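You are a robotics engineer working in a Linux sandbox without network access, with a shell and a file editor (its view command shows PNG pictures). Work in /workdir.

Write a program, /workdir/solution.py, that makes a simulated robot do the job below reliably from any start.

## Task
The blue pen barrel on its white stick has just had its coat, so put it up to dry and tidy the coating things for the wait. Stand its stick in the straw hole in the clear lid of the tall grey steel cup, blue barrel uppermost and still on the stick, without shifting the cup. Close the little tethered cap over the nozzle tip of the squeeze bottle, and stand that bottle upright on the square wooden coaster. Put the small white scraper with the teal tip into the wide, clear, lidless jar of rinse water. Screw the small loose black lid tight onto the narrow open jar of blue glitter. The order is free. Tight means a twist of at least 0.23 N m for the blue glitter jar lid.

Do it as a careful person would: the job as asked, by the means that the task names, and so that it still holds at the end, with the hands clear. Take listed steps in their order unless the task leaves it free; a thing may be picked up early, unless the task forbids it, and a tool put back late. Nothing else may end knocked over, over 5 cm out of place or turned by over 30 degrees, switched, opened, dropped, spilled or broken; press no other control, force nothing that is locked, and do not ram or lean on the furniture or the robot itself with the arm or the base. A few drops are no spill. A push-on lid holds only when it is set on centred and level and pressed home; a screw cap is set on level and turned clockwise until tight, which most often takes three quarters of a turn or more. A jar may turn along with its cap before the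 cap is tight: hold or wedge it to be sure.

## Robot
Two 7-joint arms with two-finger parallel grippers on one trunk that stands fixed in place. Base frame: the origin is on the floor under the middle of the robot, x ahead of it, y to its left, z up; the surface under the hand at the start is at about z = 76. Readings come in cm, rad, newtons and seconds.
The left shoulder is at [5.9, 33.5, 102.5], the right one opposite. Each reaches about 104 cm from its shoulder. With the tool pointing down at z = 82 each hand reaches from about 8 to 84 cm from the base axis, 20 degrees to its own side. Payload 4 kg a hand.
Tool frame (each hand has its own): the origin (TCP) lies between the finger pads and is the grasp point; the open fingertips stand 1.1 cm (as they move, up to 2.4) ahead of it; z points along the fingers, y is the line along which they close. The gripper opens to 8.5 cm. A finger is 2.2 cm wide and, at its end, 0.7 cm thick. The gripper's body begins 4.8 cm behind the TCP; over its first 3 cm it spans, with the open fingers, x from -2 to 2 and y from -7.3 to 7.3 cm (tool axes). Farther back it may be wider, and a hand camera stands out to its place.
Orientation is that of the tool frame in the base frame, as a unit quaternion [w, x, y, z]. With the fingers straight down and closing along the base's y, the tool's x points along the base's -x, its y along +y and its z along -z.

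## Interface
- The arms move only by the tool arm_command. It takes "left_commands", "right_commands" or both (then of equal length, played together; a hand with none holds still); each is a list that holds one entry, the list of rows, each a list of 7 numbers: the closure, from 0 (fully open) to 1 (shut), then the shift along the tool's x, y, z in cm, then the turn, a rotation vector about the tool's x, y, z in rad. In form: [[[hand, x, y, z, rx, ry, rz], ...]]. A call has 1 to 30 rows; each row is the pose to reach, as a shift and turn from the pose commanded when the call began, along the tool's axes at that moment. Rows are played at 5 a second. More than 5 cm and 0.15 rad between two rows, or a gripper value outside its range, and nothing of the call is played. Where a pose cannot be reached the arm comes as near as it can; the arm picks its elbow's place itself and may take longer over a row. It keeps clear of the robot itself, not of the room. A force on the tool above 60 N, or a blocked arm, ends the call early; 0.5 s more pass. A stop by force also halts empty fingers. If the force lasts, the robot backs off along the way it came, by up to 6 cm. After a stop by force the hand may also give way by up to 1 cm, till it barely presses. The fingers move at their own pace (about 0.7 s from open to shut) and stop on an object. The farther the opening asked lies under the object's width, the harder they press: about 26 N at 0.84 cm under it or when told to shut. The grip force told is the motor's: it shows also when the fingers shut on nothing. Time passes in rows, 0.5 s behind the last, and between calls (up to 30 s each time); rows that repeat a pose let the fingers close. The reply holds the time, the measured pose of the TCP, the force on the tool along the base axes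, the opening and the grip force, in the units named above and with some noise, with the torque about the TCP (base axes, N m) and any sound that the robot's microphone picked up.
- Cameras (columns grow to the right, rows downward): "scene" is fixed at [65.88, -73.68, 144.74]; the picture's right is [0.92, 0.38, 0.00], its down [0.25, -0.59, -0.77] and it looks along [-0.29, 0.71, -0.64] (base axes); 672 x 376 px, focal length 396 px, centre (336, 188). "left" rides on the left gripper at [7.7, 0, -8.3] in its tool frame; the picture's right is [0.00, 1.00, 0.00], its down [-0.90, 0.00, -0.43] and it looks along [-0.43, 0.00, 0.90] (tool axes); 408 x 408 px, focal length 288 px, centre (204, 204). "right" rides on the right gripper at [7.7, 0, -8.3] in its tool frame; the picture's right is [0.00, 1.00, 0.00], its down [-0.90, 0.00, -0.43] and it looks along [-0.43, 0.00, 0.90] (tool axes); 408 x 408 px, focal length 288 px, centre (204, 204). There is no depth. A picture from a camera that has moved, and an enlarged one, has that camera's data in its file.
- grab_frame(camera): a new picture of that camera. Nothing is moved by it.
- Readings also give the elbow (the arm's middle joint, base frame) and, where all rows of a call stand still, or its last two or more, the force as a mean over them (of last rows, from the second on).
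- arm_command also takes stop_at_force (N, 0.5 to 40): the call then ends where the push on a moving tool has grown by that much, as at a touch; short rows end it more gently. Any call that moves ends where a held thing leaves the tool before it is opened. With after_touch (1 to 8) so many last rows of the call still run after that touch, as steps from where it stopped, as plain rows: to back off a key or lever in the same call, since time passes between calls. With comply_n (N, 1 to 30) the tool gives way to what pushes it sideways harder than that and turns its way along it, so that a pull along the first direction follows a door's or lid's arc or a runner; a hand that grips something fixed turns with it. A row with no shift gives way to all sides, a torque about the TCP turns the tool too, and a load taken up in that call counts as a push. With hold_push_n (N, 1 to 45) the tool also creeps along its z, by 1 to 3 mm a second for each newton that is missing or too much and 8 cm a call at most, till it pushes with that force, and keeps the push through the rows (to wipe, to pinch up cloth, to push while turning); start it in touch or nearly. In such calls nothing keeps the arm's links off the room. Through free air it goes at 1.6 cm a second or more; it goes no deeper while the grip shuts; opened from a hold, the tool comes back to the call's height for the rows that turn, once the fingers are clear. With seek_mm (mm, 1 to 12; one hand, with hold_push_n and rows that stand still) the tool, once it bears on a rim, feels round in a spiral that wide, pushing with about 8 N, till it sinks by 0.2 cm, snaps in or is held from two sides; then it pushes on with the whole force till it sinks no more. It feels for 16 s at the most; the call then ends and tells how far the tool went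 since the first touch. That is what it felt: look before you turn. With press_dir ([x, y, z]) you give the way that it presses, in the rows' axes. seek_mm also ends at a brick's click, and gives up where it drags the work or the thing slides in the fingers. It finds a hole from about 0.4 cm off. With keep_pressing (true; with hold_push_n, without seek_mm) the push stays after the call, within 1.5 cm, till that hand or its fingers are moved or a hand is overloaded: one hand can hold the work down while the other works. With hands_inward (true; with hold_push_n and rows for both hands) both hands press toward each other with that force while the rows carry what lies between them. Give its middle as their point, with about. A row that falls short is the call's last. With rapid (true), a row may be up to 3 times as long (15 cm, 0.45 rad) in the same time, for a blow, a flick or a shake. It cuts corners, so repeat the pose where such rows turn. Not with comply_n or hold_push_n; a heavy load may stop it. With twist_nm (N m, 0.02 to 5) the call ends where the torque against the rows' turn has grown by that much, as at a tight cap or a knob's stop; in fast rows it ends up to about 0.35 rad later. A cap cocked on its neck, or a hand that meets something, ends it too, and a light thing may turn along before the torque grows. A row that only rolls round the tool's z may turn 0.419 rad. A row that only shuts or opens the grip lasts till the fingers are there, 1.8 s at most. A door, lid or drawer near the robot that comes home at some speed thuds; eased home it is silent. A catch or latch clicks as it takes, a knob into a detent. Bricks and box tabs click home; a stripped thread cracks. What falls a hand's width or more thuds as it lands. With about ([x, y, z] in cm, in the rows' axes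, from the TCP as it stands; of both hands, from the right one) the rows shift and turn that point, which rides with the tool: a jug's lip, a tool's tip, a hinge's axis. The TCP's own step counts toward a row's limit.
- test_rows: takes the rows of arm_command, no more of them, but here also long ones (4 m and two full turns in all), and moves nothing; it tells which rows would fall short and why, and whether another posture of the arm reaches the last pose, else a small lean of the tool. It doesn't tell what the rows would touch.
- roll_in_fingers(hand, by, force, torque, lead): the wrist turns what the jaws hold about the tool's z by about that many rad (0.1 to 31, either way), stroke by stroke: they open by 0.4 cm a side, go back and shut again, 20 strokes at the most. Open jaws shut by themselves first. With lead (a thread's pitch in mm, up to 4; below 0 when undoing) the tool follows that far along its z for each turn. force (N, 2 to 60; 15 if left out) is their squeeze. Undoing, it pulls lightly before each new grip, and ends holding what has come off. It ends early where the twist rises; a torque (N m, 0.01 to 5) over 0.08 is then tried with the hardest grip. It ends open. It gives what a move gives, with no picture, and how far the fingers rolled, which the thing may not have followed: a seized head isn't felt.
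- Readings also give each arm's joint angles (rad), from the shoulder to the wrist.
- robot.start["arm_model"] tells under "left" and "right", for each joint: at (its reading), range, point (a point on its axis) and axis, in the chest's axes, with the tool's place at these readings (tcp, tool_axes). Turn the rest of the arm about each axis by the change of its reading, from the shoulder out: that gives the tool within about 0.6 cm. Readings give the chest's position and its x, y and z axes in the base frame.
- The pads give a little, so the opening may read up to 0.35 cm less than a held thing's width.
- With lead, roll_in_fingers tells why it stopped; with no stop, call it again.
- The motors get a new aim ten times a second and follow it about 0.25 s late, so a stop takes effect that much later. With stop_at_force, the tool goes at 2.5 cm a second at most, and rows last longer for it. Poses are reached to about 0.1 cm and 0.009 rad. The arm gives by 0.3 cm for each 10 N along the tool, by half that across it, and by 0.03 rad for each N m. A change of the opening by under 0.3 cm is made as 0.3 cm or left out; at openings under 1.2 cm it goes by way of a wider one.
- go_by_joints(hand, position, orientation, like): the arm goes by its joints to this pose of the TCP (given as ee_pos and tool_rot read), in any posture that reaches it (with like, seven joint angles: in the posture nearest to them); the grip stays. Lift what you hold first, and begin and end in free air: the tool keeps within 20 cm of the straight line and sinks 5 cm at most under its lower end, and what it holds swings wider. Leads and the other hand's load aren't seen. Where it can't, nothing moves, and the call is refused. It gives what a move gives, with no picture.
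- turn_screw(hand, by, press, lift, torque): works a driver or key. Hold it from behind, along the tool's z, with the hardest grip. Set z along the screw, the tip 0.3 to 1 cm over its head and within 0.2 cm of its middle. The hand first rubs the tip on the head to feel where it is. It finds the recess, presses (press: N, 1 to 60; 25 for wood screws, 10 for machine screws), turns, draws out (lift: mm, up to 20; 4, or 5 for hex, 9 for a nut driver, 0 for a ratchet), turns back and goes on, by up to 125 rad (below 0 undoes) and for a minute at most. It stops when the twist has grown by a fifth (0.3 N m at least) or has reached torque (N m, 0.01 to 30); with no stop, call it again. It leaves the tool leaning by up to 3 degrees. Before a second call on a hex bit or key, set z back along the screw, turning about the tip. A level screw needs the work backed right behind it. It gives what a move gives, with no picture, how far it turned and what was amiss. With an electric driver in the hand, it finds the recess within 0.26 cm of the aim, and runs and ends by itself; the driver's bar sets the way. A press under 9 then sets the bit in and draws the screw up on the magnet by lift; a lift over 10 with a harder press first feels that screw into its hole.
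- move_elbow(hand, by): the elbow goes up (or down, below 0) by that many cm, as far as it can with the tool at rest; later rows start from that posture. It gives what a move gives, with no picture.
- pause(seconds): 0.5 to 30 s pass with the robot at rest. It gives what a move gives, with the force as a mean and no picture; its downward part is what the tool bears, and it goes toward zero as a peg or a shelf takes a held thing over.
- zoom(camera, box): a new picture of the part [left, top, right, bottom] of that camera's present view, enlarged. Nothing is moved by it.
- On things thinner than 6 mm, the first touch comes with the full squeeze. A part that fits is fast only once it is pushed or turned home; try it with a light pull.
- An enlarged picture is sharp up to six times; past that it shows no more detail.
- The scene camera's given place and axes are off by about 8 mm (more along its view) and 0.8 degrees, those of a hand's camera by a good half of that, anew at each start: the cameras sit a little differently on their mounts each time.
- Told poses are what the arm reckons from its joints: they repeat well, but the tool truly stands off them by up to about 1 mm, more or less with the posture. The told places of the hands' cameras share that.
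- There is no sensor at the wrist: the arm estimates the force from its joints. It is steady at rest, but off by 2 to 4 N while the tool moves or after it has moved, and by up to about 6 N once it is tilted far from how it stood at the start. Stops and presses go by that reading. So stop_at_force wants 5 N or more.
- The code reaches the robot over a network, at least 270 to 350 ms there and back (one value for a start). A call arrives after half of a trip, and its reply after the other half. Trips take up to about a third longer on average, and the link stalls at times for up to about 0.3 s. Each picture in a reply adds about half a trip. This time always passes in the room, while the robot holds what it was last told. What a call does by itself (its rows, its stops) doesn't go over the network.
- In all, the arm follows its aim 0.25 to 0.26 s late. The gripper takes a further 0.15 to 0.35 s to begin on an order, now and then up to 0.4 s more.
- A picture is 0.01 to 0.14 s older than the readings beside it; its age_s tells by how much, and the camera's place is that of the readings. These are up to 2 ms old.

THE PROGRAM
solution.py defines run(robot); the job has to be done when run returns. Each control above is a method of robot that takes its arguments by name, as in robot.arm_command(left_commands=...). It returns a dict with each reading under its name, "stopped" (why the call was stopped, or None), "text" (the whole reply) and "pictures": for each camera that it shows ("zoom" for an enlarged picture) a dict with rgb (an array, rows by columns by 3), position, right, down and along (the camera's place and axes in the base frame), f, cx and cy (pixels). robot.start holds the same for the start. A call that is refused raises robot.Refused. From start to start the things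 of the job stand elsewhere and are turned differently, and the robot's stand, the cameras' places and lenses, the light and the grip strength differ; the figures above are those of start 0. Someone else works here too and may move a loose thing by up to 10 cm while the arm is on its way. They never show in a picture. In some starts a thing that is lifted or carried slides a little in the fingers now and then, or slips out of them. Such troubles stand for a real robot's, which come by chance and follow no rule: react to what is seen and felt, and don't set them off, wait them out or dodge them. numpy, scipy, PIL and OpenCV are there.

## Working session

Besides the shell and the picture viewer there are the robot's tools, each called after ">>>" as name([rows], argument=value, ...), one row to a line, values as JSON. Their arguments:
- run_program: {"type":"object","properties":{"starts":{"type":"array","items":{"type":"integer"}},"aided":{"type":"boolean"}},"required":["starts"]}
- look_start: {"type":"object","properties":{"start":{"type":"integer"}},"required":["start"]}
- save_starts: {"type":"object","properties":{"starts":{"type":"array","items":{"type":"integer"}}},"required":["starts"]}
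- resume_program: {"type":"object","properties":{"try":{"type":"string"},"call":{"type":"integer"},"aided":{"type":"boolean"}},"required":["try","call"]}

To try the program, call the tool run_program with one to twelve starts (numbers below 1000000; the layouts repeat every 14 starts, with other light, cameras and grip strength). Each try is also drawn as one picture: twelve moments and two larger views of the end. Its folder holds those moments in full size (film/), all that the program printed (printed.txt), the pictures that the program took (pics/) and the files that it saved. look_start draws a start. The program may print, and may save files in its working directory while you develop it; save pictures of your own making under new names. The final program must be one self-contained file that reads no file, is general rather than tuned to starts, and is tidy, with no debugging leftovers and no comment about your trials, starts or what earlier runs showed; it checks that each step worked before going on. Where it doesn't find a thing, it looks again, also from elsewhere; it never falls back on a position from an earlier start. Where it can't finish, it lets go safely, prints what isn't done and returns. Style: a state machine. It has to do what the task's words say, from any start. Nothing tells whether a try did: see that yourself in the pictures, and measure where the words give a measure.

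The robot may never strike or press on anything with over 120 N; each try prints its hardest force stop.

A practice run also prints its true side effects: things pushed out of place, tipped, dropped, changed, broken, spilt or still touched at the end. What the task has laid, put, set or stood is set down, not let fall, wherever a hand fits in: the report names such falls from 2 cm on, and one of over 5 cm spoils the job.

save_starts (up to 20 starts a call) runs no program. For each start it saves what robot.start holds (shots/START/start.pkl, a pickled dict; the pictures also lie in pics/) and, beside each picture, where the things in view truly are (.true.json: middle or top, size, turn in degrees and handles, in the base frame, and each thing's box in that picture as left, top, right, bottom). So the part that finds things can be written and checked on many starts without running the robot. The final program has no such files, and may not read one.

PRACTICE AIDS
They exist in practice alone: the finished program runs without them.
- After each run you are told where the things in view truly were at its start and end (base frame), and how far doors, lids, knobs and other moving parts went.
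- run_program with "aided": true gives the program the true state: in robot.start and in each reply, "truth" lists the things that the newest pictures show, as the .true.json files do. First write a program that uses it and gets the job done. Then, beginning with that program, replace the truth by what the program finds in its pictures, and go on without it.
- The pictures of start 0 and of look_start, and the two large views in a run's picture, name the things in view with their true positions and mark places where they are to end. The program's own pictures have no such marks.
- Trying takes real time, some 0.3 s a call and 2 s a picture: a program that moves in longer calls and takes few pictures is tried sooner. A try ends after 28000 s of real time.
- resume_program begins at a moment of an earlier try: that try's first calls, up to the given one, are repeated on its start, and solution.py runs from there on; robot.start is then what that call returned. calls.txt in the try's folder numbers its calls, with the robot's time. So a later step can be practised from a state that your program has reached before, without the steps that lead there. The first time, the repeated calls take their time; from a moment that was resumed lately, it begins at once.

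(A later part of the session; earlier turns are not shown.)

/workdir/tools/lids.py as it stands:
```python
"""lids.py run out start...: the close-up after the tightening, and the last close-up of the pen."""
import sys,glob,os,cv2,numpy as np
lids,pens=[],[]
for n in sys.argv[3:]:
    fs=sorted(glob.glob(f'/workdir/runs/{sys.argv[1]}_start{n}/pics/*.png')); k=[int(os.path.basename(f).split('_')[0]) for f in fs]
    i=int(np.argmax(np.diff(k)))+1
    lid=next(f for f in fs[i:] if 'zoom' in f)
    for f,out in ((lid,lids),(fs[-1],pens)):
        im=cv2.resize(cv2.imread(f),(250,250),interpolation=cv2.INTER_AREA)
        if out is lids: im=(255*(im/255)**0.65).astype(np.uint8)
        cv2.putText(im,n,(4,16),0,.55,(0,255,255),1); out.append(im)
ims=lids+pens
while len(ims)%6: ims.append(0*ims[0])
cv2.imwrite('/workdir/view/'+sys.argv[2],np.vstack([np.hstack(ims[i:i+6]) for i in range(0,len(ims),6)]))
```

View /workdir/view/lids035.png

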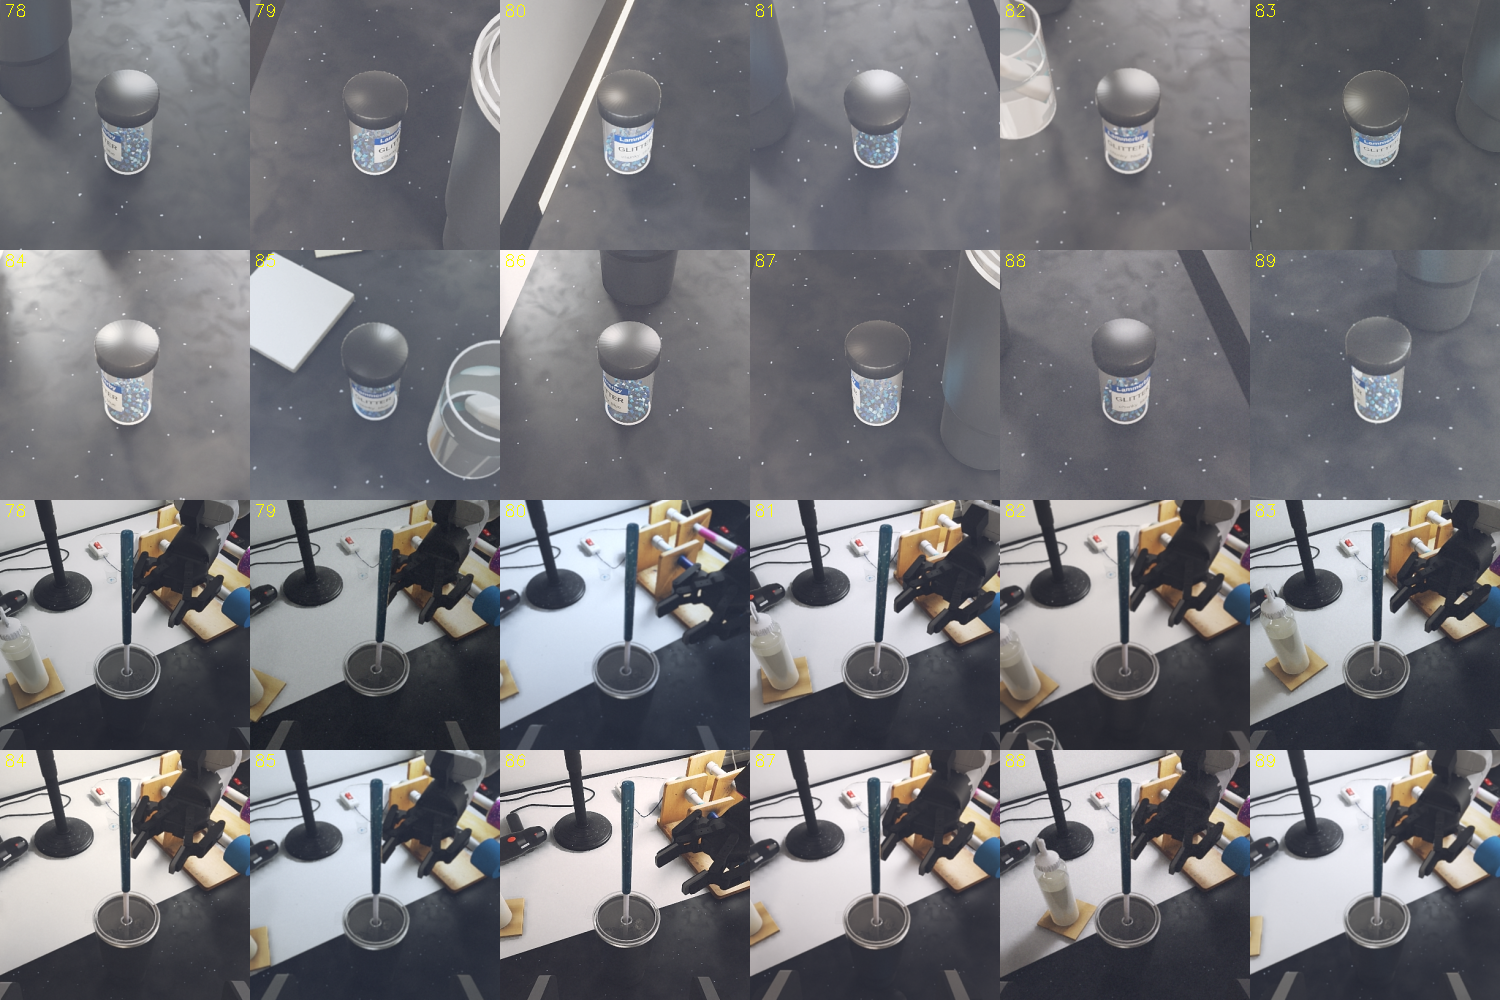

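>>> run_program(starts=[90,91,92,93,94,95,96,97,98,99,100,101])

```text
start 90: the program ran to its end; ended at 671 s after 277 calls; force stops 0; side effects: none; picture: runs/036_start90/film.png
truly, at the start (base frame, cm): bottle tip cap middle [78.2, 9.6, 94.4], turned to 72.0 degrees (shut 0.0, open 100.0); squeeze bottle middle [78.2, 12.3, 84.2], turned 105.0 degrees; wooden coaster middle [64.8, 4.1, 76.5], turned 40.0 degrees; silicone scraper middle [38.8, 1.7, 76.5], turned 124.0 degrees; rinse water jar middle [30.9, 30.6, 80.5], turned -142.0 degrees; blue glitter jar middle [37.9, 12.1, 79.7], turned -122.0 degrees; pen stick middle [60.0, -28.2, 76.7], turned 127.0 degrees; drying cup straw hole top [48.0, -10.0, 83.9], turned -90.0 degrees; clear cup lid middle [48.0, -9.6, 93.2], turned -90.0 degrees; crumpled paper scrap middle [44.9, -11.0, 89.0], turned -7.0 degrees; crumpled paper scrap middle [45.2, -8.9, 89.0], turned -51.0 degrees; crumpled paper scrap middle [46.8, -13.0, 88.6], turned -119.0 degrees; crumpled paper scrap middle [46.8, -7.4, 89.1], turned 116.0 degrees; crumpled paper scrap middle [49.3, -12.9, 88.7], turned -26.0 degrees; crumpled paper scrap middle [49.3, -7.1, 88.7], turned -142.0 degrees; crumpled paper scrap middle [48.1, -13.2, 87.3], turned 100.0 degrees
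truly, at the end (base frame, cm): bottle tip cap middle [64.8, 3.8, 96.2], turned to -0.0 degrees (shut 0.0, open 100.0); squeeze bottle middle [64.8, 4.1, 85.0], turned 105.0 degrees; wooden coaster middle [64.8, 4.1, 76.5], turned 40.0 degrees; silicone scraper middle [30.7, 30.4, 81.3], turned 99.0 degrees; rinse water jar middle [30.9, 30.6, 80.5], turned -142.0 degrees; blue glitter jar middle [37.9, 12.2, 79.7], turned -122.0 degrees; pen stick middle [48.1, -10.3, 93.3], turned -170.0 degrees; tumbler middle [62.0, -56.9, 85.8], turned -83.0 degrees; left turner arm middle [60.2, -42.1, 85.8], turned to 0.0 degrees (shut 0.0, open 360.0); top-coated pen barrel middle [48.4, -10.8, 106.3], turned -170.0 degrees
truly, parts that move: bottle tip cap turns from 0 (shut) to 100 (open) degrees: 72 at the start, -0 to 72 on the way, -0 at the end; left turner arm turns from 0 (shut) to 360 (open) degrees: 0 at the start, 0 to 0 on the way, 0 at the end; heat gun button slides from 0 (shut) to 2 (open) mm: -0 at the start, -0 to -0 on the way, -0 at the end; stand pole slides from 0 (shut) to 130 (open) mm: 0.1 at the start, 0.1 to 0.1 on the way, 0.1 at the end; stand twist clutch turns from 0 (shut) to 90 (open) degrees: 0 at the start, 0 to 0 on the way, 0 at the end; phone holder turns from 0 (shut) to 80 (open) degrees: 0 at the start, 0 to 0 on the way, 0 at the end
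Done: put the scraper into the jar of rinse water
Done: screw the black lid tight onto the glitter jar
Done: close the tip cap of the squeeze bottle
Done: stand the squeeze bottle on the coaster
Done: stand the pen's stick in the straw hole of the cup

start 91: the program ran to its end; ended at 611 s after 252 calls; force stops 0; side effects: none; picture: runs/036_start91/film.png
truly, at the start (base frame, cm): bottle tip cap middle [66.4, -2.8, 94.4], turned to 72.0 degrees (shut 0.0, open 100.0); squeeze bottle middle [64.0, -4.1, 84.2], turned -136.0 degrees; wooden coaster middle [59.8, 12.8, 76.5], turned 97.0 degrees; silicone scraper middle [26.9, 7.0, 76.5], turned 72.0 degrees; rinse water jar middle [25.1, 25.8, 80.5], turned -61.0 degrees; blue glitter jar middle [34.7, 8.9, 79.7], turned -140.0 degrees; pen stick middle [55.0, -28.2, 76.7], turned 127.0 degrees; drying cup straw hole top [43.0, -10.0, 83.9], turned -90.0 degrees; clear cup lid middle [43.0, -9.6, 93.2], turned -90.0 degrees; crumpled paper scrap middle [44.3, -12.9, 88.7], turned -26.0 degrees; crumpled paper scrap middle [41.8, -13.0, 88.6], turned -119.0 degrees; crumpled paper scrap middle [39.9, -11.0, 89.0], turned -7.0 degrees; crumpled paper scrap middle [40.2, -8.9, 89.0], turned -51.0 degrees; crumpled paper scrap middle [40.5, -12.0, 87.6], turned -124.0 degrees; crumpled paper scrap middle [43.1, -13.2, 87.3], turned 100.0 degrees; crumpled paper scrap middle [41.8, -7.4, 89.1], turned 116.0 degrees
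truly, at the end (base frame, cm): bottle tip cap middle [60.0, 13.2, 96.2], turned to -0.0 degrees (shut 0.0, open 100.0); squeeze bottle middle [59.8, 12.9, 85.0], turned -116.0 degrees; wooden coaster middle [59.8, 12.8, 76.5], turned 97.0 degrees; silicone scraper middle [25.3, 26.1, 81.3], turned -57.0 degrees; rinse water jar middle [25.1, 25.8, 80.5], turned -61.0 degrees; blue glitter jar middle [34.8, 8.9, 79.7], turned -144.0 degrees; pen stick middle [43.1, -10.3, 93.3], turned -151.0 degrees; tumbler middle [57.0, -56.9, 85.8], turned -83.0 degrees; left turner arm middle [55.2, -42.1, 85.8], turned to 0.0 degrees (shut 0.0, open 360.0); top-coated pen barrel middle [43.2, -10.9, 106.3], turned -151.0 degrees; right turner arm middle [64.9, -55.9, 85.8], turned to -0.0 degrees (shut 0.0, open 360.0)
truly, parts that move: bottle tip cap turns from 0 (shut) to 100 (open) degrees: 72 at the start, 0 to 72 on the way, -0 at the end; left turner arm turns from 0 (shut) to 360 (open) degrees: 0 at the start, 0 to 0 on the way, 0 at the end; right turner arm turns from 0 (shut) to 360 (open) degrees: -0 at the start, -0 to -0 on the way, -0 at the end; stand twist clutch turns from 0 (shut) to 90 (open) degrees: 0 at the start, 0 to 0 on the way, 0 at the end; heat gun button slides from 0 (shut) to 2 (open) mm: -0 at the start, -0 to -0 on the way, -0 at the end; stand pole slides from 0 (shut) to 130 (open) mm: 0.1 at the start, 0.1 to 0.1 on the way, 0.1 at the end
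Done: put the scraper into the jar of rinse water
Done: screw the black lid tight onto the glitter jar
Done: close the tip cap of the squeeze bottle
Done: stand the squeeze bottle on the coaster
Done: stand the pen's stick in the straw hole of the cup

start 92: the program ran to its end; ended at 626 s after 256 calls; force stops 0; side effects: none; picture: runs/036_start92/film.png
truly, at the start (base frame, cm): bottle tip cap middle [54.9, -9.8, 94.4], turned to 72.0 degrees (shut 0.0, open 100.0); squeeze bottle middle [57.6, -9.6, 84.2], turned 17.0 degrees; wooden coaster middle [60.8, 2.5, 76.5], turned 178.0 degrees; silicone scraper middle [25.2, 12.4, 76.5], turned -26.0 degrees; rinse water jar middle [33.5, 46.5, 80.5], turned -54.0 degrees; blue glitter jar middle [35.5, 0.4, 79.7], turned 104.0 degrees; pen stick middle [55.0, -28.2, 76.7], turned 127.0 degrees; drying cup straw hole top [43.0, -10.0, 83.9], turned -90.0 degrees; clear cup lid middle [43.0, -9.6, 93.2], turned -90.0 degrees; crumpled paper scrap middle [44.3, -12.9, 88.7], turned -26.0 degrees; crumpled paper scrap middle [41.8, -13.0, 88.6], turned -119.0 degrees; crumpled paper scrap middle [39.9, -11.0, 89.0], turned -7.0 degrees; crumpled paper scrap middle [40.2, -8.9, 89.0], turned -51.0 degrees; crumpled paper scrap middle [43.1, -13.2, 87.3], turned 100.0 degrees; crumpled paper scrap middle [41.8, -7.4, 89.1], turned 116.0 degrees; crumpled paper scrap middle [40.5, -12.0, 87.6], turned -124.0 degrees
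truly, at the end (base frame, cm): bottle tip cap middle [60.5, 2.5, 96.2], turned to -0.0 degrees (shut 0.0, open 100.0); squeeze bottle middle [60.8, 2.5, 85.0], turned 19.0 degrees; wooden coaster middle [60.8, 2.5, 76.5], turned 178.0 degrees; silicone scraper middle [33.8, 46.6, 81.3], turned -61.0 degrees; rinse water jar middle [33.6, 46.5, 80.5], turned -54.0 degrees; blue glitter jar middle [35.5, 0.3, 79.7], turned 102.0 degrees; pen stick middle [42.9, -10.0, 93.3], turned -150.0 degrees; tumbler middle [57.0, -56.9, 85.8], turned -83.0 degrees; left turner arm middle [55.2, -42.1, 85.8], turned to 0.0 degrees (shut 0.0, open 360.0); top-coated pen barrel middle [42.9, -10.0, 106.3], turned -150.0 degrees; right turner arm middle [64.9, -55.9, 85.8], turned to -0.0 degrees (shut 0.0, open 360.0)
truly, parts that move: bottle tip cap turns from 0 (shut) to 100 (open) degrees: 72 at the start, 0 to 72 on the way, -0 at the end; left turner arm turns from 0 (shut) to 360 (open) degrees: 0 at the start, 0 to 0 on the way, 0 at the end; right turner arm turns from 0 (shut) to 360 (open) degrees: -0 at the start, -0 to -0 on the way, -0 at the end; scale tare button slides from 0 (shut) to 2 (open) mm: -0 at the start, -0 to -0 on the way, -0 at the end; phone holder turns from 0 (shut) to 80 (open) degrees: 0 at the start, 0 to 0 on the way, 0 at the end; heat gun button slides from 0 (shut) to 2 (open) mm: -0 at the start, -0 to -0 on the way, -0 at the end
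Done: put the scraper into the jar of rinse water
Done: screw the black lid tight onto the glitter jar
Done: close the tip cap of the squeeze bottle
Done: stand the squeeze bottle on the coaster
Done: stand the pen's stick in the straw hole of the cup

start 93: the program ran to its end; ended at 714 s after 289 calls; force stops 0; side effects: none; picture: runs/036_start93/film.png
truly, at the start (base frame, cm): bottle tip cap middle [61.5, -7.7, 94.4], turned to 72.0 degrees (shut 0.0, open 100.0); squeeze bottle middle [60.0, -10.0, 84.2], turned -109.0 degrees; wooden coaster middle [60.5, 9.4, 76.5], turned -145.0 degrees; silicone scraper middle [33.6, 16.9, 76.5], turned -153.0 degrees; rinse water jar middle [34.6, 44.7, 80.5], turned 60.0 degrees; blue glitter jar middle [32.9, -3.8, 79.7], turned 65.0 degrees; pen stick middle [55.0, -28.2, 76.7], turned 127.0 degrees; clear cup lid middle [43.0, -9.6, 93.2], turned -90.0 degrees; blue glitter jar lid middle [44.0, 20.0, 76.6], turned -90.0 degrees; nozzle cap middle [60.0, -10.0, 93.5], turned -109.0 degrees; tile coaster middle [54.5, 28.5, 76.4], turned -86.0 degrees; steel drying cup middle [43.0, -10.0, 84.6], turned -90.0 degrees; tumbler middle [57.0, -56.9, 85.8], turned -83.0 degrees; medicine cup middle [65.5, 24.0, 78.0], turned -60.0 degrees; left turner arm middle [55.2, -42.1, 85.8], turned to 0.0 degrees (shut 0.0, open 360.0); medicine cup middle [72.0, 23.5, 78.0], turned -110.0 degrees
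truly, at the end (base frame, cm): bottle tip cap middle [60.5, 9.6, 96.2], turned to -0.0 degrees (shut 0.0, open 100.0); squeeze bottle middle [60.6, 9.2, 85.0], turned -69.0 degrees; wooden coaster middle [60.5, 9.4, 76.5], turned -145.0 degrees; silicone scraper middle [34.7, 44.8, 81.2], turned -34.0 degrees; rinse water jar middle [34.6, 44.7, 80.5], turned 60.0 degrees; blue glitter jar middle [32.9, -3.2, 79.7], turned 63.0 degrees; pen stick middle [43.0, -9.9, 93.3], turned -150.0 degrees; tumbler middle [57.0, -56.9, 85.8], turned -83.0 degrees; left turner arm middle [55.2, -42.1, 85.8], turned to 0.0 degrees (shut 0.0, open 360.0); top-coated pen barrel middle [43.0, -10.0, 106.3], turned -150.0 degrees; right turner arm middle [64.9, -55.9, 85.8], turned to -0.0 degrees (shut 0.0, open 360.0)
truly, parts that move: bottle tip cap turns from 0 (shut) to 100 (open) degrees: 72 at the start, 0 to 72 on the way, -0 at the end; left turner arm turns from 0 (shut) to 360 (open) degrees: 0 at the start, 0 to 0 on the way, 0 at the end; right turner arm turns from 0 (shut) to 360 (open) degrees: -0 at the start, -0 to -0 on the way, -0 at the end; stand pole slides from 0 (shut) to 130 (open) mm: 0.1 at the start, 0.1 to 0.1 on the way, 0.1 at the end; stand twist clutch turns from 0 (shut) to 90 (open) degrees: 0 at the start, 0 to 0 on the way, 0 at the end; phone holder turns from 0 (shut) to 80 (open) degrees: 0 at the start, 0 to 0 on the way, 0 at the end; phone holder jaw slides from 0 (shut) to 28 (open) mm: -0 at the start, -0 to -0 on the way, -0 at the end; heat gun button slides from 0 (shut) to 2 (open) mm: -0 at the start, -0 to -0 on the way, -0 at the end
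Done: put the scraper into the jar of rinse water
Done: screw the black lid tight onto the glitter jar
Done: close the tip cap of the squeeze bottle
Done: stand the squeeze bottle on the coaster
Done: stand the pen's stick in the straw hole of the cup

start 94: the program ran to its end; ended at 597 s after 253 calls; force stops 0; side effects: none; picture: runs/036_start94/film.png
truly, at the start (base frame, cm): bottle tip cap middle [73.3, -2.9, 94.4], turned to 72.0 degrees (shut 0.0, open 100.0); squeeze bottle middle [71.8, -5.2, 84.2], turned -109.0 degrees; wooden coaster middle [65.2, 5.3, 76.5], turned 88.0 degrees; silicone scraper middle [37.6, 6.9, 76.5], turned -91.0 degrees; rinse water jar middle [29.4, 29.1, 80.5], turned -179.0 degrees; blue glitter jar middle [24.9, -5.7, 79.7], turned 41.0 degrees; pen stick middle [55.0, -33.2, 76.7], turned 127.0 degrees; drying cup straw hole top [43.0, -15.0, 83.9], turned -90.0 degrees; clear cup lid middle [43.0, -14.6, 93.2], turned -90.0 degrees; crumpled paper scrap middle [39.9, -16.0, 89.0], turned -7.0 degrees; crumpled paper scrap middle [40.2, -13.9, 89.0], turned -51.0 degrees; crumpled paper scrap middle [41.8, -12.4, 89.1], turned 116.0 degrees; crumpled paper scrap middle [41.8, -18.0, 88.6], turned -119.0 degrees; crumpled paper scrap middle [44.3, -17.9, 88.7], turned -26.0 degrees; blue glitter jar lid middle [44.0, 15.0, 76.6], turned -90.0 degrees; crumpled paper scrap middle [44.3, -12.1, 88.7], turned -142.0 degrees
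truly, at the end (base frame, cm): bottle tip cap middle [65.4, 5.8, 96.2], turned to -0.0 degrees (shut 0.0, open 100.0); squeeze bottle middle [65.2, 5.4, 85.0], turned -108.0 degrees; wooden coaster middle [65.2, 5.3, 76.5], turned 88.0 degrees; silicone scraper middle [29.5, 29.3, 81.3], turned -57.0 degrees; rinse water jar middle [29.4, 29.1, 80.5], turned -179.0 degrees; blue glitter jar middle [25.1, -5.7, 79.7], turned 40.0 degrees; pen stick middle [43.0, -15.0, 93.3], turned -160.0 degrees; left turner arm middle [55.2, -47.1, 85.8], turned to 0.0 degrees (shut 0.0, open 360.0); top-coated pen barrel middle [43.1, -15.1, 106.3], turned -160.0 degrees; tumbler middle [57.0, -61.9, 85.8], turned -83.0 degrees; crumpled paper scrap middle [41.8, -18.0, 88.6], turned -119.0 degrees; clear cup lid middle [43.0, -14.6, 93.2], turned -90.0 degrees; crumpled paper scrap middle [40.1, -16.2, 89.2], turned -14.0 degrees; crumpled paper scrap middle [44.2, -18.0, 88.6], turned -28.0 degrees; crumpled paper scrap middle [43.0, -18.2, 87.2], turned 108.0 degrees; crumpled paper scrap middle [45.2, -17.3, 87.2], turned 168.0 degrees
truly, parts that move: bottle tip cap turns from 0 (shut) to 100 (open) degrees: 72 at the start, 0 to 72 on the way, -0 at the end; left turner arm turns from 0 (shut) to 360 (open) degrees: 0 at the start, 0 to 0 on the way, 0 at the end; right turner arm turns from 0 (shut) to 360 (open) degrees: -0 at the start, -0 to -0 on the way, -0 at the end; heat gun button slides from 0 (shut) to 2 (open) mm: -0 at the start, -0 to -0 on the way, -0 at the end; stand pole slides from 0 (shut) to 130 (open) mm: 0.1 at the start, 0.1 to 0.1 on the way, 0.1 at the end; stand twist clutch turns from 0 (shut) to 90 (open) degrees: 0 at the start, 0 to 0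 on the way, 0 at the end; phone holder turns from 0 (shut) to 80 (open) degrees: 0 at the start, 0 to 0 on the way, 0 at the end; phone holder jaw slides from 0 (shut) to 28 (open) mm: -0 at the start, -0 to -0 on the way, -0 at the end
Done: put the scraper into the jar of rinse water
Done: screw the black lid tight onto the glitter jar
Done: close the tip cap of the squeeze bottle
Done: stand the squeeze bottle on the coaster
Done: stand the pen's stick in the straw hole of the cup

start 95: the program ran to its end; ended at 709 s after 281 calls; force stops 0; side effects: none; picture: runs/036_start95/film.png
truly, at the start (base frame, cm): bottle tip cap middle [69.2, 1.7, 94.4], turned to 72.0 degrees (shut 0.0, open 100.0); squeeze bottle middle [71.9, 2.0, 84.2], turned 20.0 degrees; wooden coaster middle [60.0, 7.8, 76.5], turned -100.0 degrees; silicone scraper middle [28.0, 12.5, 76.5], turned -75.0 degrees; rinse water jar middle [35.8, 54.0, 80.5], turned -178.0 degrees; blue glitter jar middle [32.6, -0.1, 79.7], turned 4.0 degrees; pen stick middle [55.0, -23.2, 76.7], turned 127.0 degrees; drying cup straw hole top [43.0, -5.0, 83.9], turned -90.0 degrees; clear cup lid middle [43.0, -4.6, 93.2], turned -90.0 degrees; crumpled paper scrap middle [39.9, -6.0, 89.0], turned -7.0 degrees; crumpled paper scrap middle [40.2, -3.9, 89.0], turned -51.0 degrees; crumpled paper scrap middle [41.8, -8.0, 88.6], turned -119.0 degrees; crumpled paper scrap middle [41.8, -2.4, 89.1], turned 116.0 degrees; crumpled paper scrap middle [44.3, -7.9, 88.7], turned -26.0 degrees; crumpled paper scrap middle [40.6, -7.0, 87.6], turned -124.0 degrees; crumpled paper scrap middle [44.3, -2.1, 88.7], turned -142.0 degrees
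truly, at the end (base frame, cm): bottle tip cap middle [59.6, 7.6, 96.2], turned to -0.0 degrees (shut 0.0, open 100.0); squeeze bottle middle [60.0, 7.7, 85.0], turned 20.0 degrees; wooden coaster middle [60.0, 7.8, 76.5], turned -100.0 degrees; silicone scraper middle [36.4, 52.7, 81.2], turned 76.0 degrees; rinse water jar middle [35.9, 53.7, 80.5], turned -179.0 degrees; blue glitter jar middle [32.5, 0.4, 79.7], turned 3.0 degrees; pen stick middle [43.2, -4.8, 93.3], turned -158.0 degrees; tumbler middle [57.0, -51.9, 85.8], turned -83.0 degrees; left turner arm middle [55.2, -37.1, 85.8], turned to 0.0 degrees (shut 0.0, open 360.0); right turner arm middle [64.9, -50.9, 85.8], turned to -0.0 degrees (shut 0.0, open 360.0)
truly, parts that move: bottle tip cap turns from 0 (shut) to 100 (open) degrees: 72 at the start, 0 to 72 on the way, -0 at the end; left turner arm turns from 0 (shut) to 360 (open) degrees: 0 at the start, 0 to 0 on the way, 0 at the end; right turner arm turns from 0 (shut) to 360 (open) degrees: -0 at the start, -0 to -0 on the way, -0 at the end; phone holder turns from 0 (shut) to 80 (open) degrees: 0 at the start, 0 to 0 on the way, 0 at the end; scale tare button slides from 0 (shut) to 2 (open) mm: -0 at the start, -0 to -0 on the way, -0 at the end; heat gun button slides from 0 (shut) to 2 (open) mm: -0 at the start, -0 to -0 on the way, -0 at the end; stand pole slides from 0 (shut) to 130 (open) mm: 0.1 at the start, 0.1 to 0.1 on the way, 0.1 at the end; stand twist clutch turns from 0 (shut) to 90 (open) degrees: 0 at the start, 0 to 0 on the way, 0 at the end
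Done: put the scraper into the jar of rinse water
Done: screw the black lid tight onto the glitter jar
Done: close the tip cap of the squeeze bottle
Done: stand the squeeze bottle on the coaster
Done: stand the pen's stick in the straw hole of the cup

start 96: the program ran to its end; ended at 604 s after 253 calls; force stops 0; side effects: none; picture: runs/036_start96/film.png
truly, at the start (base frame, cm): bottle tip cap middle [73.4, 11.5, 94.4], turned to 72.0 degrees (shut 0.0, open 100.0); squeeze bottle middle [72.1, 13.9, 84.2], turned 132.0 degrees; wooden coaster middle [59.7, 4.3, 76.5], turned -159.0 degrees; silicone scraper middle [30.2, -2.8, 76.5], turned 168.0 degrees; rinse water jar middle [43.5, 6.2, 80.5], turned 159.0 degrees; blue glitter jar middle [33.2, 11.3, 79.7], turned 177.0 degrees; pen stick middle [55.0, -28.2, 76.7], turned 127.0 degrees; drying cup straw hole top [43.0, -10.0, 83.9], turned -90.0 degrees; clear cup lid middle [43.0, -9.6, 93.2], turned -90.0 degrees; crumpled paper scrap middle [39.9, -11.0, 89.0], turned -7.0 degrees; crumpled paper scrap middle [40.2, -8.9, 89.0], turned -51.0 degrees; crumpled paper scrap middle [41.8, -7.4, 89.1], turned 116.0 degrees; crumpled paper scrap middle [41.8, -13.0, 88.6], turned -119.0 degrees; crumpled paper scrap middle [44.3, -7.1, 88.7], turned -142.0 degrees; crumpled paper scrap middle [44.3, -12.9, 88.7], turned -26.0 degrees; crumpled paper scrap middle [42.8, -6.8, 87.6], turned 100.0 degrees
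truly, at the end (base frame, cm): bottle tip cap middle [59.9, 3.8, 96.2], turned to -0.0 degrees (shut 0.0, open 100.0); squeeze bottle middle [59.8, 4.2, 85.0], turned 112.0 degrees; wooden coaster middle [59.7, 4.3, 76.5], turned -159.0 degrees; silicone scraper middle [43.4, 6.1, 81.3], turned -142.0 degrees; rinse water jar middle [43.5, 6.2, 80.5], turned 159.0 degrees; blue glitter jar middle [33.1, 11.2, 79.7], turned 172.0 degrees; pen stick middle [43.3, -10.0, 93.3], turned -150.0 degrees; tumbler middle [57.0, -56.9, 85.8], turned -83.0 degrees; left turner arm middle [55.2, -42.1, 85.8], turned to 0.0 degrees (shut 0.0, open 360.0); top-coated pen barrel middle [43.7, -9.9, 106.3], turned -150.0 degrees; right turner arm middle [64.9, -55.9, 85.8], turned to -0.0 degrees (shut 0.0, open 360.0)
truly, parts that move: bottle tip cap turns from 0 (shut) to 100 (open) degrees: 72 at the start, 0 to 72 on the way, -0 at the end; left turner arm turns from 0 (shut) to 360 (open) degrees: 0 at the start, 0 to 0 on the way, 0 at the end; right turner arm turns from 0 (shut) to 360 (open) degrees: -0 at the start, -0 to -0 on the way, -0 at the end; heat gun button slides from 0 (shut) to 2 (open) mm: -0 at the start, -0 to -0 on the way, -0 at the end
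Done: put the scraper into the jar of rinse water
Done: screw the black lid tight onto the glitter jar
Done: close the tip cap of the squeeze bottle
Done: stand the squeeze bottle on the coaster
Done: stand the pen's stick in the straw hole of the cup

start 97: the program ran to its end; ended at 671 s after 288 calls; force stops 0; side effects: none; picture: runs/036_start97/film.png
truly, at the start (base frame, cm): bottle tip cap middle [79.3, 4.2, 94.4], turned to 72.0 degrees (shut 0.0, open 100.0); squeeze bottle middle [76.9, 5.5, 84.2], turned 166.0 degrees; wooden coaster middle [68.7, -6.4, 76.5], turned 15.0 degrees; silicone scraper middle [50.9, 1.3, 76.5], turned 34.0 degrees; rinse water jar middle [37.4, 25.1, 80.5], turned 92.0 degrees; blue glitter jar middle [36.8, -16.6, 79.7], turned 9.0 degrees; pen stick middle [60.0, -33.2, 76.7], turned 127.0 degrees; drying cup straw hole top [48.0, -15.0, 83.9], turned -90.0 degrees; clear cup lid middle [48.0, -14.6, 93.2], turned -90.0 degrees; crumpled paper scrap middle [44.9, -16.0, 89.0], turned -7.0 degrees; crumpled paper scrap middle [45.2, -13.9, 89.0], turned -51.0 degrees; crumpled paper scrap middle [46.8, -18.0, 88.6], turned -119.0 degrees; crumpled paper scrap middle [46.8, -12.4, 89.1], turned 116.0 degrees; crumpled paper scrap middle [49.3, -17.9, 88.7], turned -26.0 degrees; crumpled paper scrap middle [49.3, -12.1, 88.7], turned -142.0 degrees; crumpled paper scrap middle [48.1, -18.2, 87.3], turned 100.0 degrees
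truly, at the end (base frame, cm): bottle tip cap middle [69.2, -6.2, 96.2], turned to -0.0 degrees (shut 0.0, open 100.0); squeeze bottle middle [69.0, -5.9, 85.0], turned 146.0 degrees; wooden coaster middle [68.7, -6.4, 76.5], turned 16.0 degrees; silicone scraper middle [37.7, 25.0, 81.3], turned -108.0 degrees; rinse water jar middle [37.4, 25.1, 80.5], turned 92.0 degrees; blue glitter jar middle [36.6, -16.2, 79.7], turned 2.0 degrees; pen stick middle [48.2, -15.2, 93.3], turned -161.0 degrees; top-coated pen barrel middle [48.4, -15.6, 106.3], turned -161.0 degrees; left turner arm middle [60.2, -47.1, 85.8], turned to 0.0 degrees (shut 0.0, open 360.0); tumbler middle [62.0, -61.9, 85.8], turned -83.0 degrees; crumpled paper scrap middle [46.8, -18.0, 88.6], turned -117.0 degrees; crumpled paper scrap middle [44.9, -16.1, 89.1], turned -14.0 degrees; clear cup lid middle [48.0, -14.6, 93.2], turned -90.0 degrees; crumpled paper scrap middle [49.3, -18.0, 88.6], turned -24.0 degrees; crumpled paper scrap middle [48.1, -18.2, 87.2], turned 105.0 degrees; blue glitter jar lid middle [36.6, -16.2, 83.1], turned -4.0 degrees
truly, parts that move: bottle tip cap turns from 0 (shut) to 100 (open) degrees: 72 at the start, -0 to 72 on the way, -0 at the end; left turner arm turns from 0 (shut) to 360 (open) degrees: 0 at the start, 0 to 0 on the way, 0 at the end; heat gun button slides from 0 (shut) to 2 (open) mm: -0 at the start, -0 to -0 on the way, -0 at the end; stand pole slides from 0 (shut) to 130 (open) mm: 0.1 at the start, 0.1 to 0.1 on the way, 0.1 at the end; stand twist clutch turns from 0 (shut) to 90 (open) degrees: 0 at the start, 0 to 0 on the way, 0 at the end; phone holder turns from 0 (shut) to 80 (open) degrees: 0 at the start, 0 to 0 on the way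, 0 at the end; phone holder jaw slides from 0 (shut) to 28 (open) mm: -0 at the start, -0 to -0 on the way, -0 at the end
Done: put the scraper into the jar of rinse water
Done: screw the black lid tight onto the glitter jar
Done: close the tip cap of the squeeze bottle
Done: stand the squeeze bottle on the coaster
Done: stand the pen's stick in the straw hole of the cup

start 98: the program ran to its end; ended at 640 s after 256 calls; force stops 0; side effects: none; picture: runs/036_start98/film.png
truly, at the start (base frame, cm): bottle tip cap middle [60.4, -3.1, 94.4], turned to 72.0 degrees (shut 0.0, open 100.0); squeeze bottle middle [59.0, -5.4, 84.2], turned -107.0 degrees; wooden coaster middle [70.9, 13.1, 76.5], turned 70.0 degrees; silicone scraper middle [24.2, -12.6, 76.5], turned 53.0 degrees; rinse water jar middle [29.5, 31.0, 80.5], turned -160.0 degrees; blue glitter jar middle [37.7, 14.6, 79.7], turned 123.0 degrees; pen stick middle [55.0, -28.2, 76.7], turned 127.0 degrees; drying cup straw hole top [43.0, -10.0, 83.9], turned -90.0 degrees; clear cup lid middle [43.0, -9.6, 93.2], turned -90.0 degrees; crumpled paper scrap middle [44.3, -12.9, 88.7], turned -26.0 degrees; crumpled paper scrap middle [39.9, -11.0, 89.0], turned -7.0 degrees; crumpled paper scrap middle [41.8, -13.0, 88.6], turned -119.0 degrees; crumpled paper scrap middle [40.2, -8.9, 89.0], turned -51.0 degrees; crumpled paper scrap middle [41.8, -7.4, 89.1], turned 116.0 degrees; crumpled paper scrap middle [44.3, -7.1, 88.7], turned -142.0 degrees; crumpled paper scrap middle [40.5, -12.0, 87.6], turned -124.0 degrees
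truly, at the end (base frame, cm): bottle tip cap middle [71.2, 13.5, 96.2], turned to -0.0 degrees (shut 0.0, open 100.0); squeeze bottle middle [71.0, 13.1, 85.0], turned -107.0 degrees; wooden coaster middle [70.9, 13.1, 76.5], turned 70.0 degrees; silicone scraper middle [28.9, 30.7, 81.4], turned 93.0 degrees; rinse water jar middle [29.5, 31.0, 80.5], turned -160.0 degrees; blue glitter jar middle [37.8, 14.6, 79.7], turned 123.0 degrees; pen stick middle [43.2, -10.2, 93.3], turned -150.0 degrees; tumbler middle [57.0, -56.9, 85.8], turned -83.0 degrees; left turner arm middle [55.2, -42.1, 85.8], turned to 0.0 degrees (shut 0.0, open 360.0); top-coated pen barrel middle [43.6, -10.4, 106.3], turned -150.0 degrees; right turner arm middle [64.9, -55.9, 85.8], turned to -0.0 degrees (shut 0.0, open 360.0)
truly, parts that move: bottle tip cap turns from 0 (shut) to 100 (open) degrees: 72 at the start, -0 to 72 on the way, -0 at the end; left turner arm turns from 0 (shut) to 360 (open) degrees: 0 at the start, 0 to 0 on the way, 0 at the end; right turner arm turns from 0 (shut) to 360 (open) degrees: -0 at the start, -0 to -0 on the way, -0 at the end; stand pole slides from 0 (shut) to 130 (open) mm: 0.1 at the start, 0.1 to 0.1 on the way, 0.1 at the end; stand twist clutch turns from 0 (shut) to 90 (open) degrees: 0 at the start, 0 to 0 on the way, 0 at the end; heat gun button slides from 0 (shut) to 2 (open) mm: -0 at the start, -0 to -0 on the way, -0 at the end; phone holder turns from 0 (shut) to 80 (open) degrees: 0 at the start, 0 to 0 on the way, 0 at the end; phone holder jaw slides from 0 (shut) to 28 (open) mm: -0 at the start, -0 to -0 on the way, -0 at the end
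Done: put the scraper into the jar of rinse water
Done: screw the black lid tight onto the glitter jar
Done: close the tip cap of the squeeze bottle
Done: stand the squeeze bottle on the coaster
Done: stand the pen's stick in the straw hole of the cup

start 99: the program ran to its end; ended at 702 s after 295 calls; force stops 0; side effects: none; picture: runs/036_start99/film.png
truly, at the start (base frame, cm): bottle tip cap middle [60.6, -9.3, 94.4], turned to 72.0 degrees (shut 0.0, open 100.0); squeeze bottle middle [58.4, -7.7, 84.2], turned 158.0 degrees; wooden coaster middle [60.3, 11.5, 76.5], turned -13.0 degrees; silicone scraper middle [27.7, 15.1, 76.5], turned -177.0 degrees; rinse water jar middle [32.9, 29.1, 80.5], turned 158.0 degrees; blue glitter jar middle [41.8, 31.4, 79.7], turned -148.0 degrees; pen stick middle [55.0, -28.2, 76.7], turned 127.0 degrees; tumbler middle [57.0, -56.9, 85.8], turned -83.0 degrees; left turner arm middle [55.2, -42.1, 85.8], turned to 0.0 degrees (shut 0.0, open 360.0); right turner arm middle [64.9, -55.9, 85.8], turned to -0.0 degrees (shut 0.0, open 360.0); clear cup lid middle [43.0, -9.6, 93.2], turned -90.0 degrees; crumpled paper scrap middle [39.9, -11.0, 89.0], turned -7.0 degrees; blue glitter jar lid middle [44.0, 20.0, 76.6], turned -90.0 degrees
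truly, at the end (base frame, cm): bottle tip cap middle [60.7, 11.6, 96.2], turned to -0.0 degrees (shut 0.0, open 100.0); squeeze bottle middle [60.3, 11.5, 85.0], turned -162.0 degrees; wooden coaster middle [60.3, 11.5, 76.5], turned -13.0 degrees; silicone scraper middle [33.3, 29.7, 81.4], turned -63.0 degrees; rinse water jar middle [32.9, 29.1, 80.5], turned 158.0 degrees; blue glitter jar middle [41.6, 31.0, 79.7], turned -149.0 degrees; pen stick middle [42.7, -9.9, 93.3], turned -150.0 degrees; blue glitter jar lid middle [41.6, 31.0, 83.1], turned -22.0 degrees; tumbler middle [57.0, -56.9, 85.8], turned -83.0 degrees; left turner arm middle [55.2, -42.1, 85.8], turned to 0.0 degrees (shut 0.0, open 360.0); top-coated pen barrel middle [42.4, -9.8, 106.3], turned -150.0 degrees; right turner arm middle [64.9, -55.9, 85.8], turned to -0.0 degrees (shut 0.0, open 360.0)
truly, parts that move: bottle tip cap turns from 0 (shut) to 100 (open) degrees: 72 at the start, -0 to 72 on the way, -0 at the end; left turner arm turns from 0 (shut) to 360 (open) degrees: 0 at the start, 0 to 0 on the way, 0 at the end; right turner arm turns from 0 (shut) to 360 (open) degrees: -0 at the start, -0 to -0 on the way, -0 at the end; heat gun button slides from 0 (shut) to 2 (open) mm: -0 at the start, -0 to -0 on the way, -0 at the end; stand pole slides from 0 (shut) to 130 (open) mm: 0.1 at the start, 0.1 to 0.1 on the way, 0.1 at the end; stand twist clutch turns from 0 (shut) to 90 (open) degrees: 0 at the start, 0 to 0 on the way, 0 at the end; scale tare button slides from 0 (shut) to 2 (open) mm: -0 at the start, -0 to -0 on the way, -0 at the end; phone holder turns from 0 (shut) to 80 (open) degrees: 0 at the start, 0 to 0 on the way, 0 at the end
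Done: put the scraper into the jar of rinse water
Done: screw the black lid tight onto the glitter jar
Done: close the tip cap of the squeeze bottle
Done: stand the squeeze bottle on the coaster
Done: stand the pen's stick in the straw hole of the cup

start 100: the program ran to its end; ended at 643 s after 259 calls; force stops 0; side effects: none; picture: runs/036_start100/film.png
truly, at the start (base frame, cm): bottle tip cap middle [63.8, -0.1, 94.4], turned to 72.0 degrees (shut 0.0, open 100.0); squeeze bottle middle [65.3, -2.4, 84.2], turned -43.0 degrees; wooden coaster middle [69.4, 16.0, 76.5], turned 76.0 degrees; silicone scraper middle [34.5, -8.3, 76.5], turned 80.0 degrees; rinse water jar middle [29.3, 41.1, 80.5], turned 136.0 degrees; blue glitter jar middle [46.1, 10.9, 79.7], turned 143.0 degrees; pen stick middle [60.0, -23.2, 76.7], turned 127.0 degrees; drying cup straw hole top [48.0, -5.0, 83.9], turned -90.0 degrees; clear cup lid middle [48.0, -4.6, 93.2], turned -90.0 degrees; crumpled paper scrap middle [44.9, -6.0, 89.0], turned -7.0 degrees; crumpled paper scrap middle [46.8, -8.0, 88.6], turned -119.0 degrees; crumpled paper scrap middle [49.3, -7.9, 88.7], turned -26.0 degrees; crumpled paper scrap middle [45.2, -3.9, 89.0], turned -51.0 degrees; crumpled paper scrap middle [46.8, -2.4, 89.1], turned 116.0 degrees; crumpled paper scrap middle [48.1, -8.2, 87.3], turned 100.0 degrees; crumpled paper scrap middle [49.3, -2.1, 88.7], turned -142.0 degrees
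truly, at the end (base frame, cm): bottle tip cap middle [68.9, 16.0, 96.2], turned to -0.0 degrees (shut 0.0, open 100.0); squeeze bottle middle [69.2, 15.9, 85.0], turned -2.0 degrees; wooden coaster middle [69.4, 16.0, 76.5], turned 76.0 degrees; silicone scraper middle [29.4, 41.2, 81.3], turned -15.0 degrees; rinse water jar middle [29.3, 41.1, 80.5], turned 136.0 degrees; blue glitter jar middle [46.1, 11.0, 79.7], turned 138.0 degrees; pen stick middle [48.2, -5.1, 93.3], turned -170.0 degrees; tumbler middle [62.0, -51.9, 85.8], turned -83.0 degrees; left turner arm middle [60.2, -37.1, 85.8], turned to 0.0 degrees (shut 0.0, open 360.0)
truly, parts that move: bottle tip cap turns from 0 (shut) to 100 (open) degrees: 72 at the start, 0 to 72 on the way, -0 at the end; left turner arm turns from 0 (shut) to 360 (open) degrees: 0 at the start, 0 to 0 on the way, 0 at the end; right turner arm turns from 0 (shut) to 360 (open) degrees: -0 at the start, -0 to -0 on the way, -0 at the end; stand pole slides from 0 (shut) to 130 (open) mm: 0.1 at the start, 0.1 to 0.1 on the way, 0.1 at the end; stand twist clutch turns from 0 (shut) to 90 (open) degrees: 0 at the start, 0 to 0 on the way, 0 at the end; heat gun button slides from 0 (shut) to 2 (open) mm: -0 at the start, -0 to -0 on the way, -0 at the end; phone holder turns from 0 (shut) to 80 (open) degrees: 0 at the start, 0 to 0 on the way, 0 at the end; phone holder jaw slides from 0 (shut) to 28 (open) mm: -0 at the start, -0 to -0 on the way, -0 at the end
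Done: put the scraper into the jar of rinse water
Done: screw the black lid tight onto the glitter jar
Done: close the tip cap of the squeeze bottle
Done: stand the squeeze bottle on the coaster
Done: stand the pen's stick in the straw hole of the cup

start 101: the program ran to its end; ended at 721 s after 290 calls; force stops 0; side effects: none; picture: runs/036_start101/film.png
truly, at the start (base frame, cm): bottle tip cap middle [67.6, -11.7, 94.4], turned to 72.0 degrees (shut 0.0, open 100.0); squeeze bottle middle [69.8, -10.1, 84.2], turned 50.0 degrees; wooden coaster middle [66.1, 9.1, 76.5], turned 97.0 degrees; silicone scraper middle [31.3, 8.0, 76.5], turned 26.0 degrees; rinse water jar middle [22.7, 31.3, 80.5], turned 179.0 degrees; blue glitter jar middle [34.3, -9.8, 79.7], turned -91.0 degrees; pen stick middle [55.0, -28.2, 76.7], turned 127.0 degrees; clear cup lid middle [43.0, -9.6, 93.2], turned -90.0 degrees; crumpled paper scrap middle [44.3, -12.9, 88.7], turned -26.0 degrees; crumpled paper scrap middle [39.9, -11.0, 89.0], turned -7.0 degrees; crumpled paper scrap middle [40.2, -8.9, 89.0], turned -51.0 degrees; crumpled paper scrap middle [41.8, -7.4, 89.1], turned 116.0 degrees; crumpled paper scrap middle [44.3, -7.1, 88.7], turned -142.0 degrees; crumpled paper scrap middle [40.8, -7.7, 87.7], turned -168.0 degrees; crumpled paper scrap middle [46.0, -10.9, 86.2], turned 179.0 degrees; crumpled paper scrap middle [42.8, -6.8, 87.6], turned 100.0 degrees
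truly, at the end (base frame, cm): bottle tip cap middle [65.6, 9.6, 96.2], turned to -0.0 degrees (shut 0.0, open 100.0); squeeze bottle middle [65.9, 9.8, 85.0], turned 47.0 degrees; wooden coaster middle [66.1, 9.1, 76.5], turned 97.0 degrees; silicone scraper middle [22.8, 31.6, 81.3], turned -41.0 degrees; rinse water jar middle [22.7, 31.3, 80.5], turned 179.0 degrees; blue glitter jar middle [34.0, -7.5, 79.7], turned -95.0 degrees; pen stick middle [43.1, -10.1, 93.3], turned -149.0 degrees; tumbler middle [57.0, -56.9, 85.8], turned -83.0 degrees; left turner arm middle [55.2, -42.0, 85.8], turned to 0.0 degrees (shut 0.0, open 360.0); top-coated pen barrel middle [43.1, -10.1, 106.3], turned -149.0 degrees; right turner arm middle [64.9, -55.9, 85.8], turned to -0.0 degrees (shut 0.0, open 360.0)
truly, parts that move: bottle tip cap turns from 0 (shut) to 100 (open) degrees: 72 at the start, -0 to 72 on the way, -0 at the end; left turner arm turns from 0 (shut) to 360 (open) degrees: 0 at the start, 0 to 0 on the way, 0 at the end; right turner arm turns from 0 (shut) to 360 (open) degrees: -0 at the start, -0 to -0 on the way, -0 at the end; stand twist clutch turns from 0 (shut) to 90 (open) degrees: 0 at the start, 0 to 0 on the way, 0 at the end; stand pole slides from 0 (shut) to 130 (open) mm: 0.1 at the start, 0.1 to 0.1 on the way, 0.1 at the end; phone holder turns from 0 (shut) to 80 (open) degrees: 0 at the start, 0 to 0 on the way, 0 at the end; phone holder jaw slides from 0 (shut) to 28 (open) mm: -0 at the start, -0 to -0 on the way, -0 at the end; heat gun button slides from 0 (shut) to 2 (open) mm: -0 at the start, -0 to -0 on the way, -0 at the end
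Done: put the scraper into the jar of rinse water
Done: screw the black lid tight onto the glitter jar
Done: close the tip cap of the squeeze bottle
Done: stand the squeeze bottle on the coaster
Done: stand the pen's stick in the straw hole of the cup
```

```bash
cd /workdir && python tools/lids.py 036 lids036.png $(seq 90 101) && python - <<'E'
import glob,os,itertools
for run,ns in (('035',range(78,90)),('036',range(90,102))):
    for n in ns:
        d=f'runs/{run}_start{n}'
        calls=[l.split()[-1] for l in open(d+'/calls.txt')]
        groups=[(k,[i+1 for i,_ in g]) for k,g in itertools.groupby(enumerate(calls),key=lambda c:c[1])]
        long=max((g for k,g in groups if k=='arm_command'),key=len)
        seq=[os.path.basename(f).split('_')[1][0] for f in sorted(glob.glob(d+'/pics/*.png'))][11:]
        print(n,'last stroke call',long[-1]-2,'run',len(long),''.join(k+(str(c) if c>1 else '') for k,c in ((k,len(list(g))) for k,g in itertools.groupby(seq))), 'Trouble' in open(d+'/printed.txt').read())
E
```

```text
78 last stroke call 109 run 32 lr2zrlzl2r2l2zrz3r2z3r2l18zlr2lz3r3z2lz False
79 last stroke call 126 run 32 l3zlrzrlr2l2r2l2r3zrz3r2z3r21z2l3z3r3z2lz False
80 last stroke call 103 run 32 l3zlrzrlr2l2zrz3r2z3r20zrl3z3r3z2lz False
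81 last stroke call 128 run 32 lr2zrlzrlr2l2r2l2r2lzlz3l2z3l2z3l21z2r2lz3r3z2lz False
82 last stroke call 110 run 33 rl2zlrzl2r2l2zlz3l2z3l2z3l20zlr2lz3r3z2lz False
83 last stroke call 132 run 35 l3zlrzrl3rlr2l2r3zlz3l2z3l26z2r3z3r3z2lz False
84 last stroke call 106 run 35 rl2zlrzl2r2l2zrz3r2z3r2l18zlr2lz3r3z2lz False
85 last stroke call 118 run 28 l3zlrzl6r2l5zrz3r2z3r22z2l3z3r3z2lz False
86 last stroke call 103 run 32 rl2zlrzl2r2l2zrz3r2z3r21z2l3z3r3z2lz False
87 last stroke call 122 run 32 l3zlrzrl5r2l2r3zrz3r2z3r20zrl3z3r3z2lz False
88 last stroke call 110 run 28 l7zlrzl2r2l2zlz3l2z3l20zlr3z3r3z2lz False
89 last stroke call 101 run 28 l3zlrzrlr2l2zrz3r2z3r20zrl3z3r3z2lz False
90 last stroke call 123 run 32 l3rl2zlrzl2r2l2zlz3l2z3l24zlr2lz3r3z2lz False
91 last stroke call 98 run 28 l3zlrzl2r2l2zrz3l2z3r20zrl3z3r3z2lz False
92 last stroke call 110 run 32 lr2zrlzl2r2l2zrz3r2z3r2l18zlr2lz3r3z2lz False
93 last stroke call 129 run 32 l3zlrzrlr2l2r2l2r3zrz3r2z3r20zrl3z3r3z2lz False
94 last stroke call 108 run 35 l3zlrzrlr2l2zrz3r2z3r20zrl3z3r3z2lz False
95 last stroke call 124 run 28 lr2zrlzrlr2l2r2l2r2lzlz3l2z3l20zlr2lz3r3z2lz False
96 last stroke call 109 run 32 rl2zlrzl2r2l2zlz3l2z3l21z2r2lz3r3z2lz False
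97 last stroke call 125 run 33 l3zlrzrl5r2l2r3zlz3l2z3l22z2r3z3r3z2lz False
98 last stroke call 102 run 28 rl2zlrzl2r2l2zrz3r2z3r2l18zlr2lz3r3z2lz False
99 last stroke call 124 run 36 l3zlrzl6r2l5zrz3r2z3r21z2l3z3r3z2lz False
100 last stroke call 103 run 32 rl2zlrzl2r2l2zrz3r2z3r20zrl3z3r3z2lz False
101 last stroke call 121 run 32 l3zlrzrl5r2l2r3zrz3r2z3r22z2l4z3r3z2lz False
```

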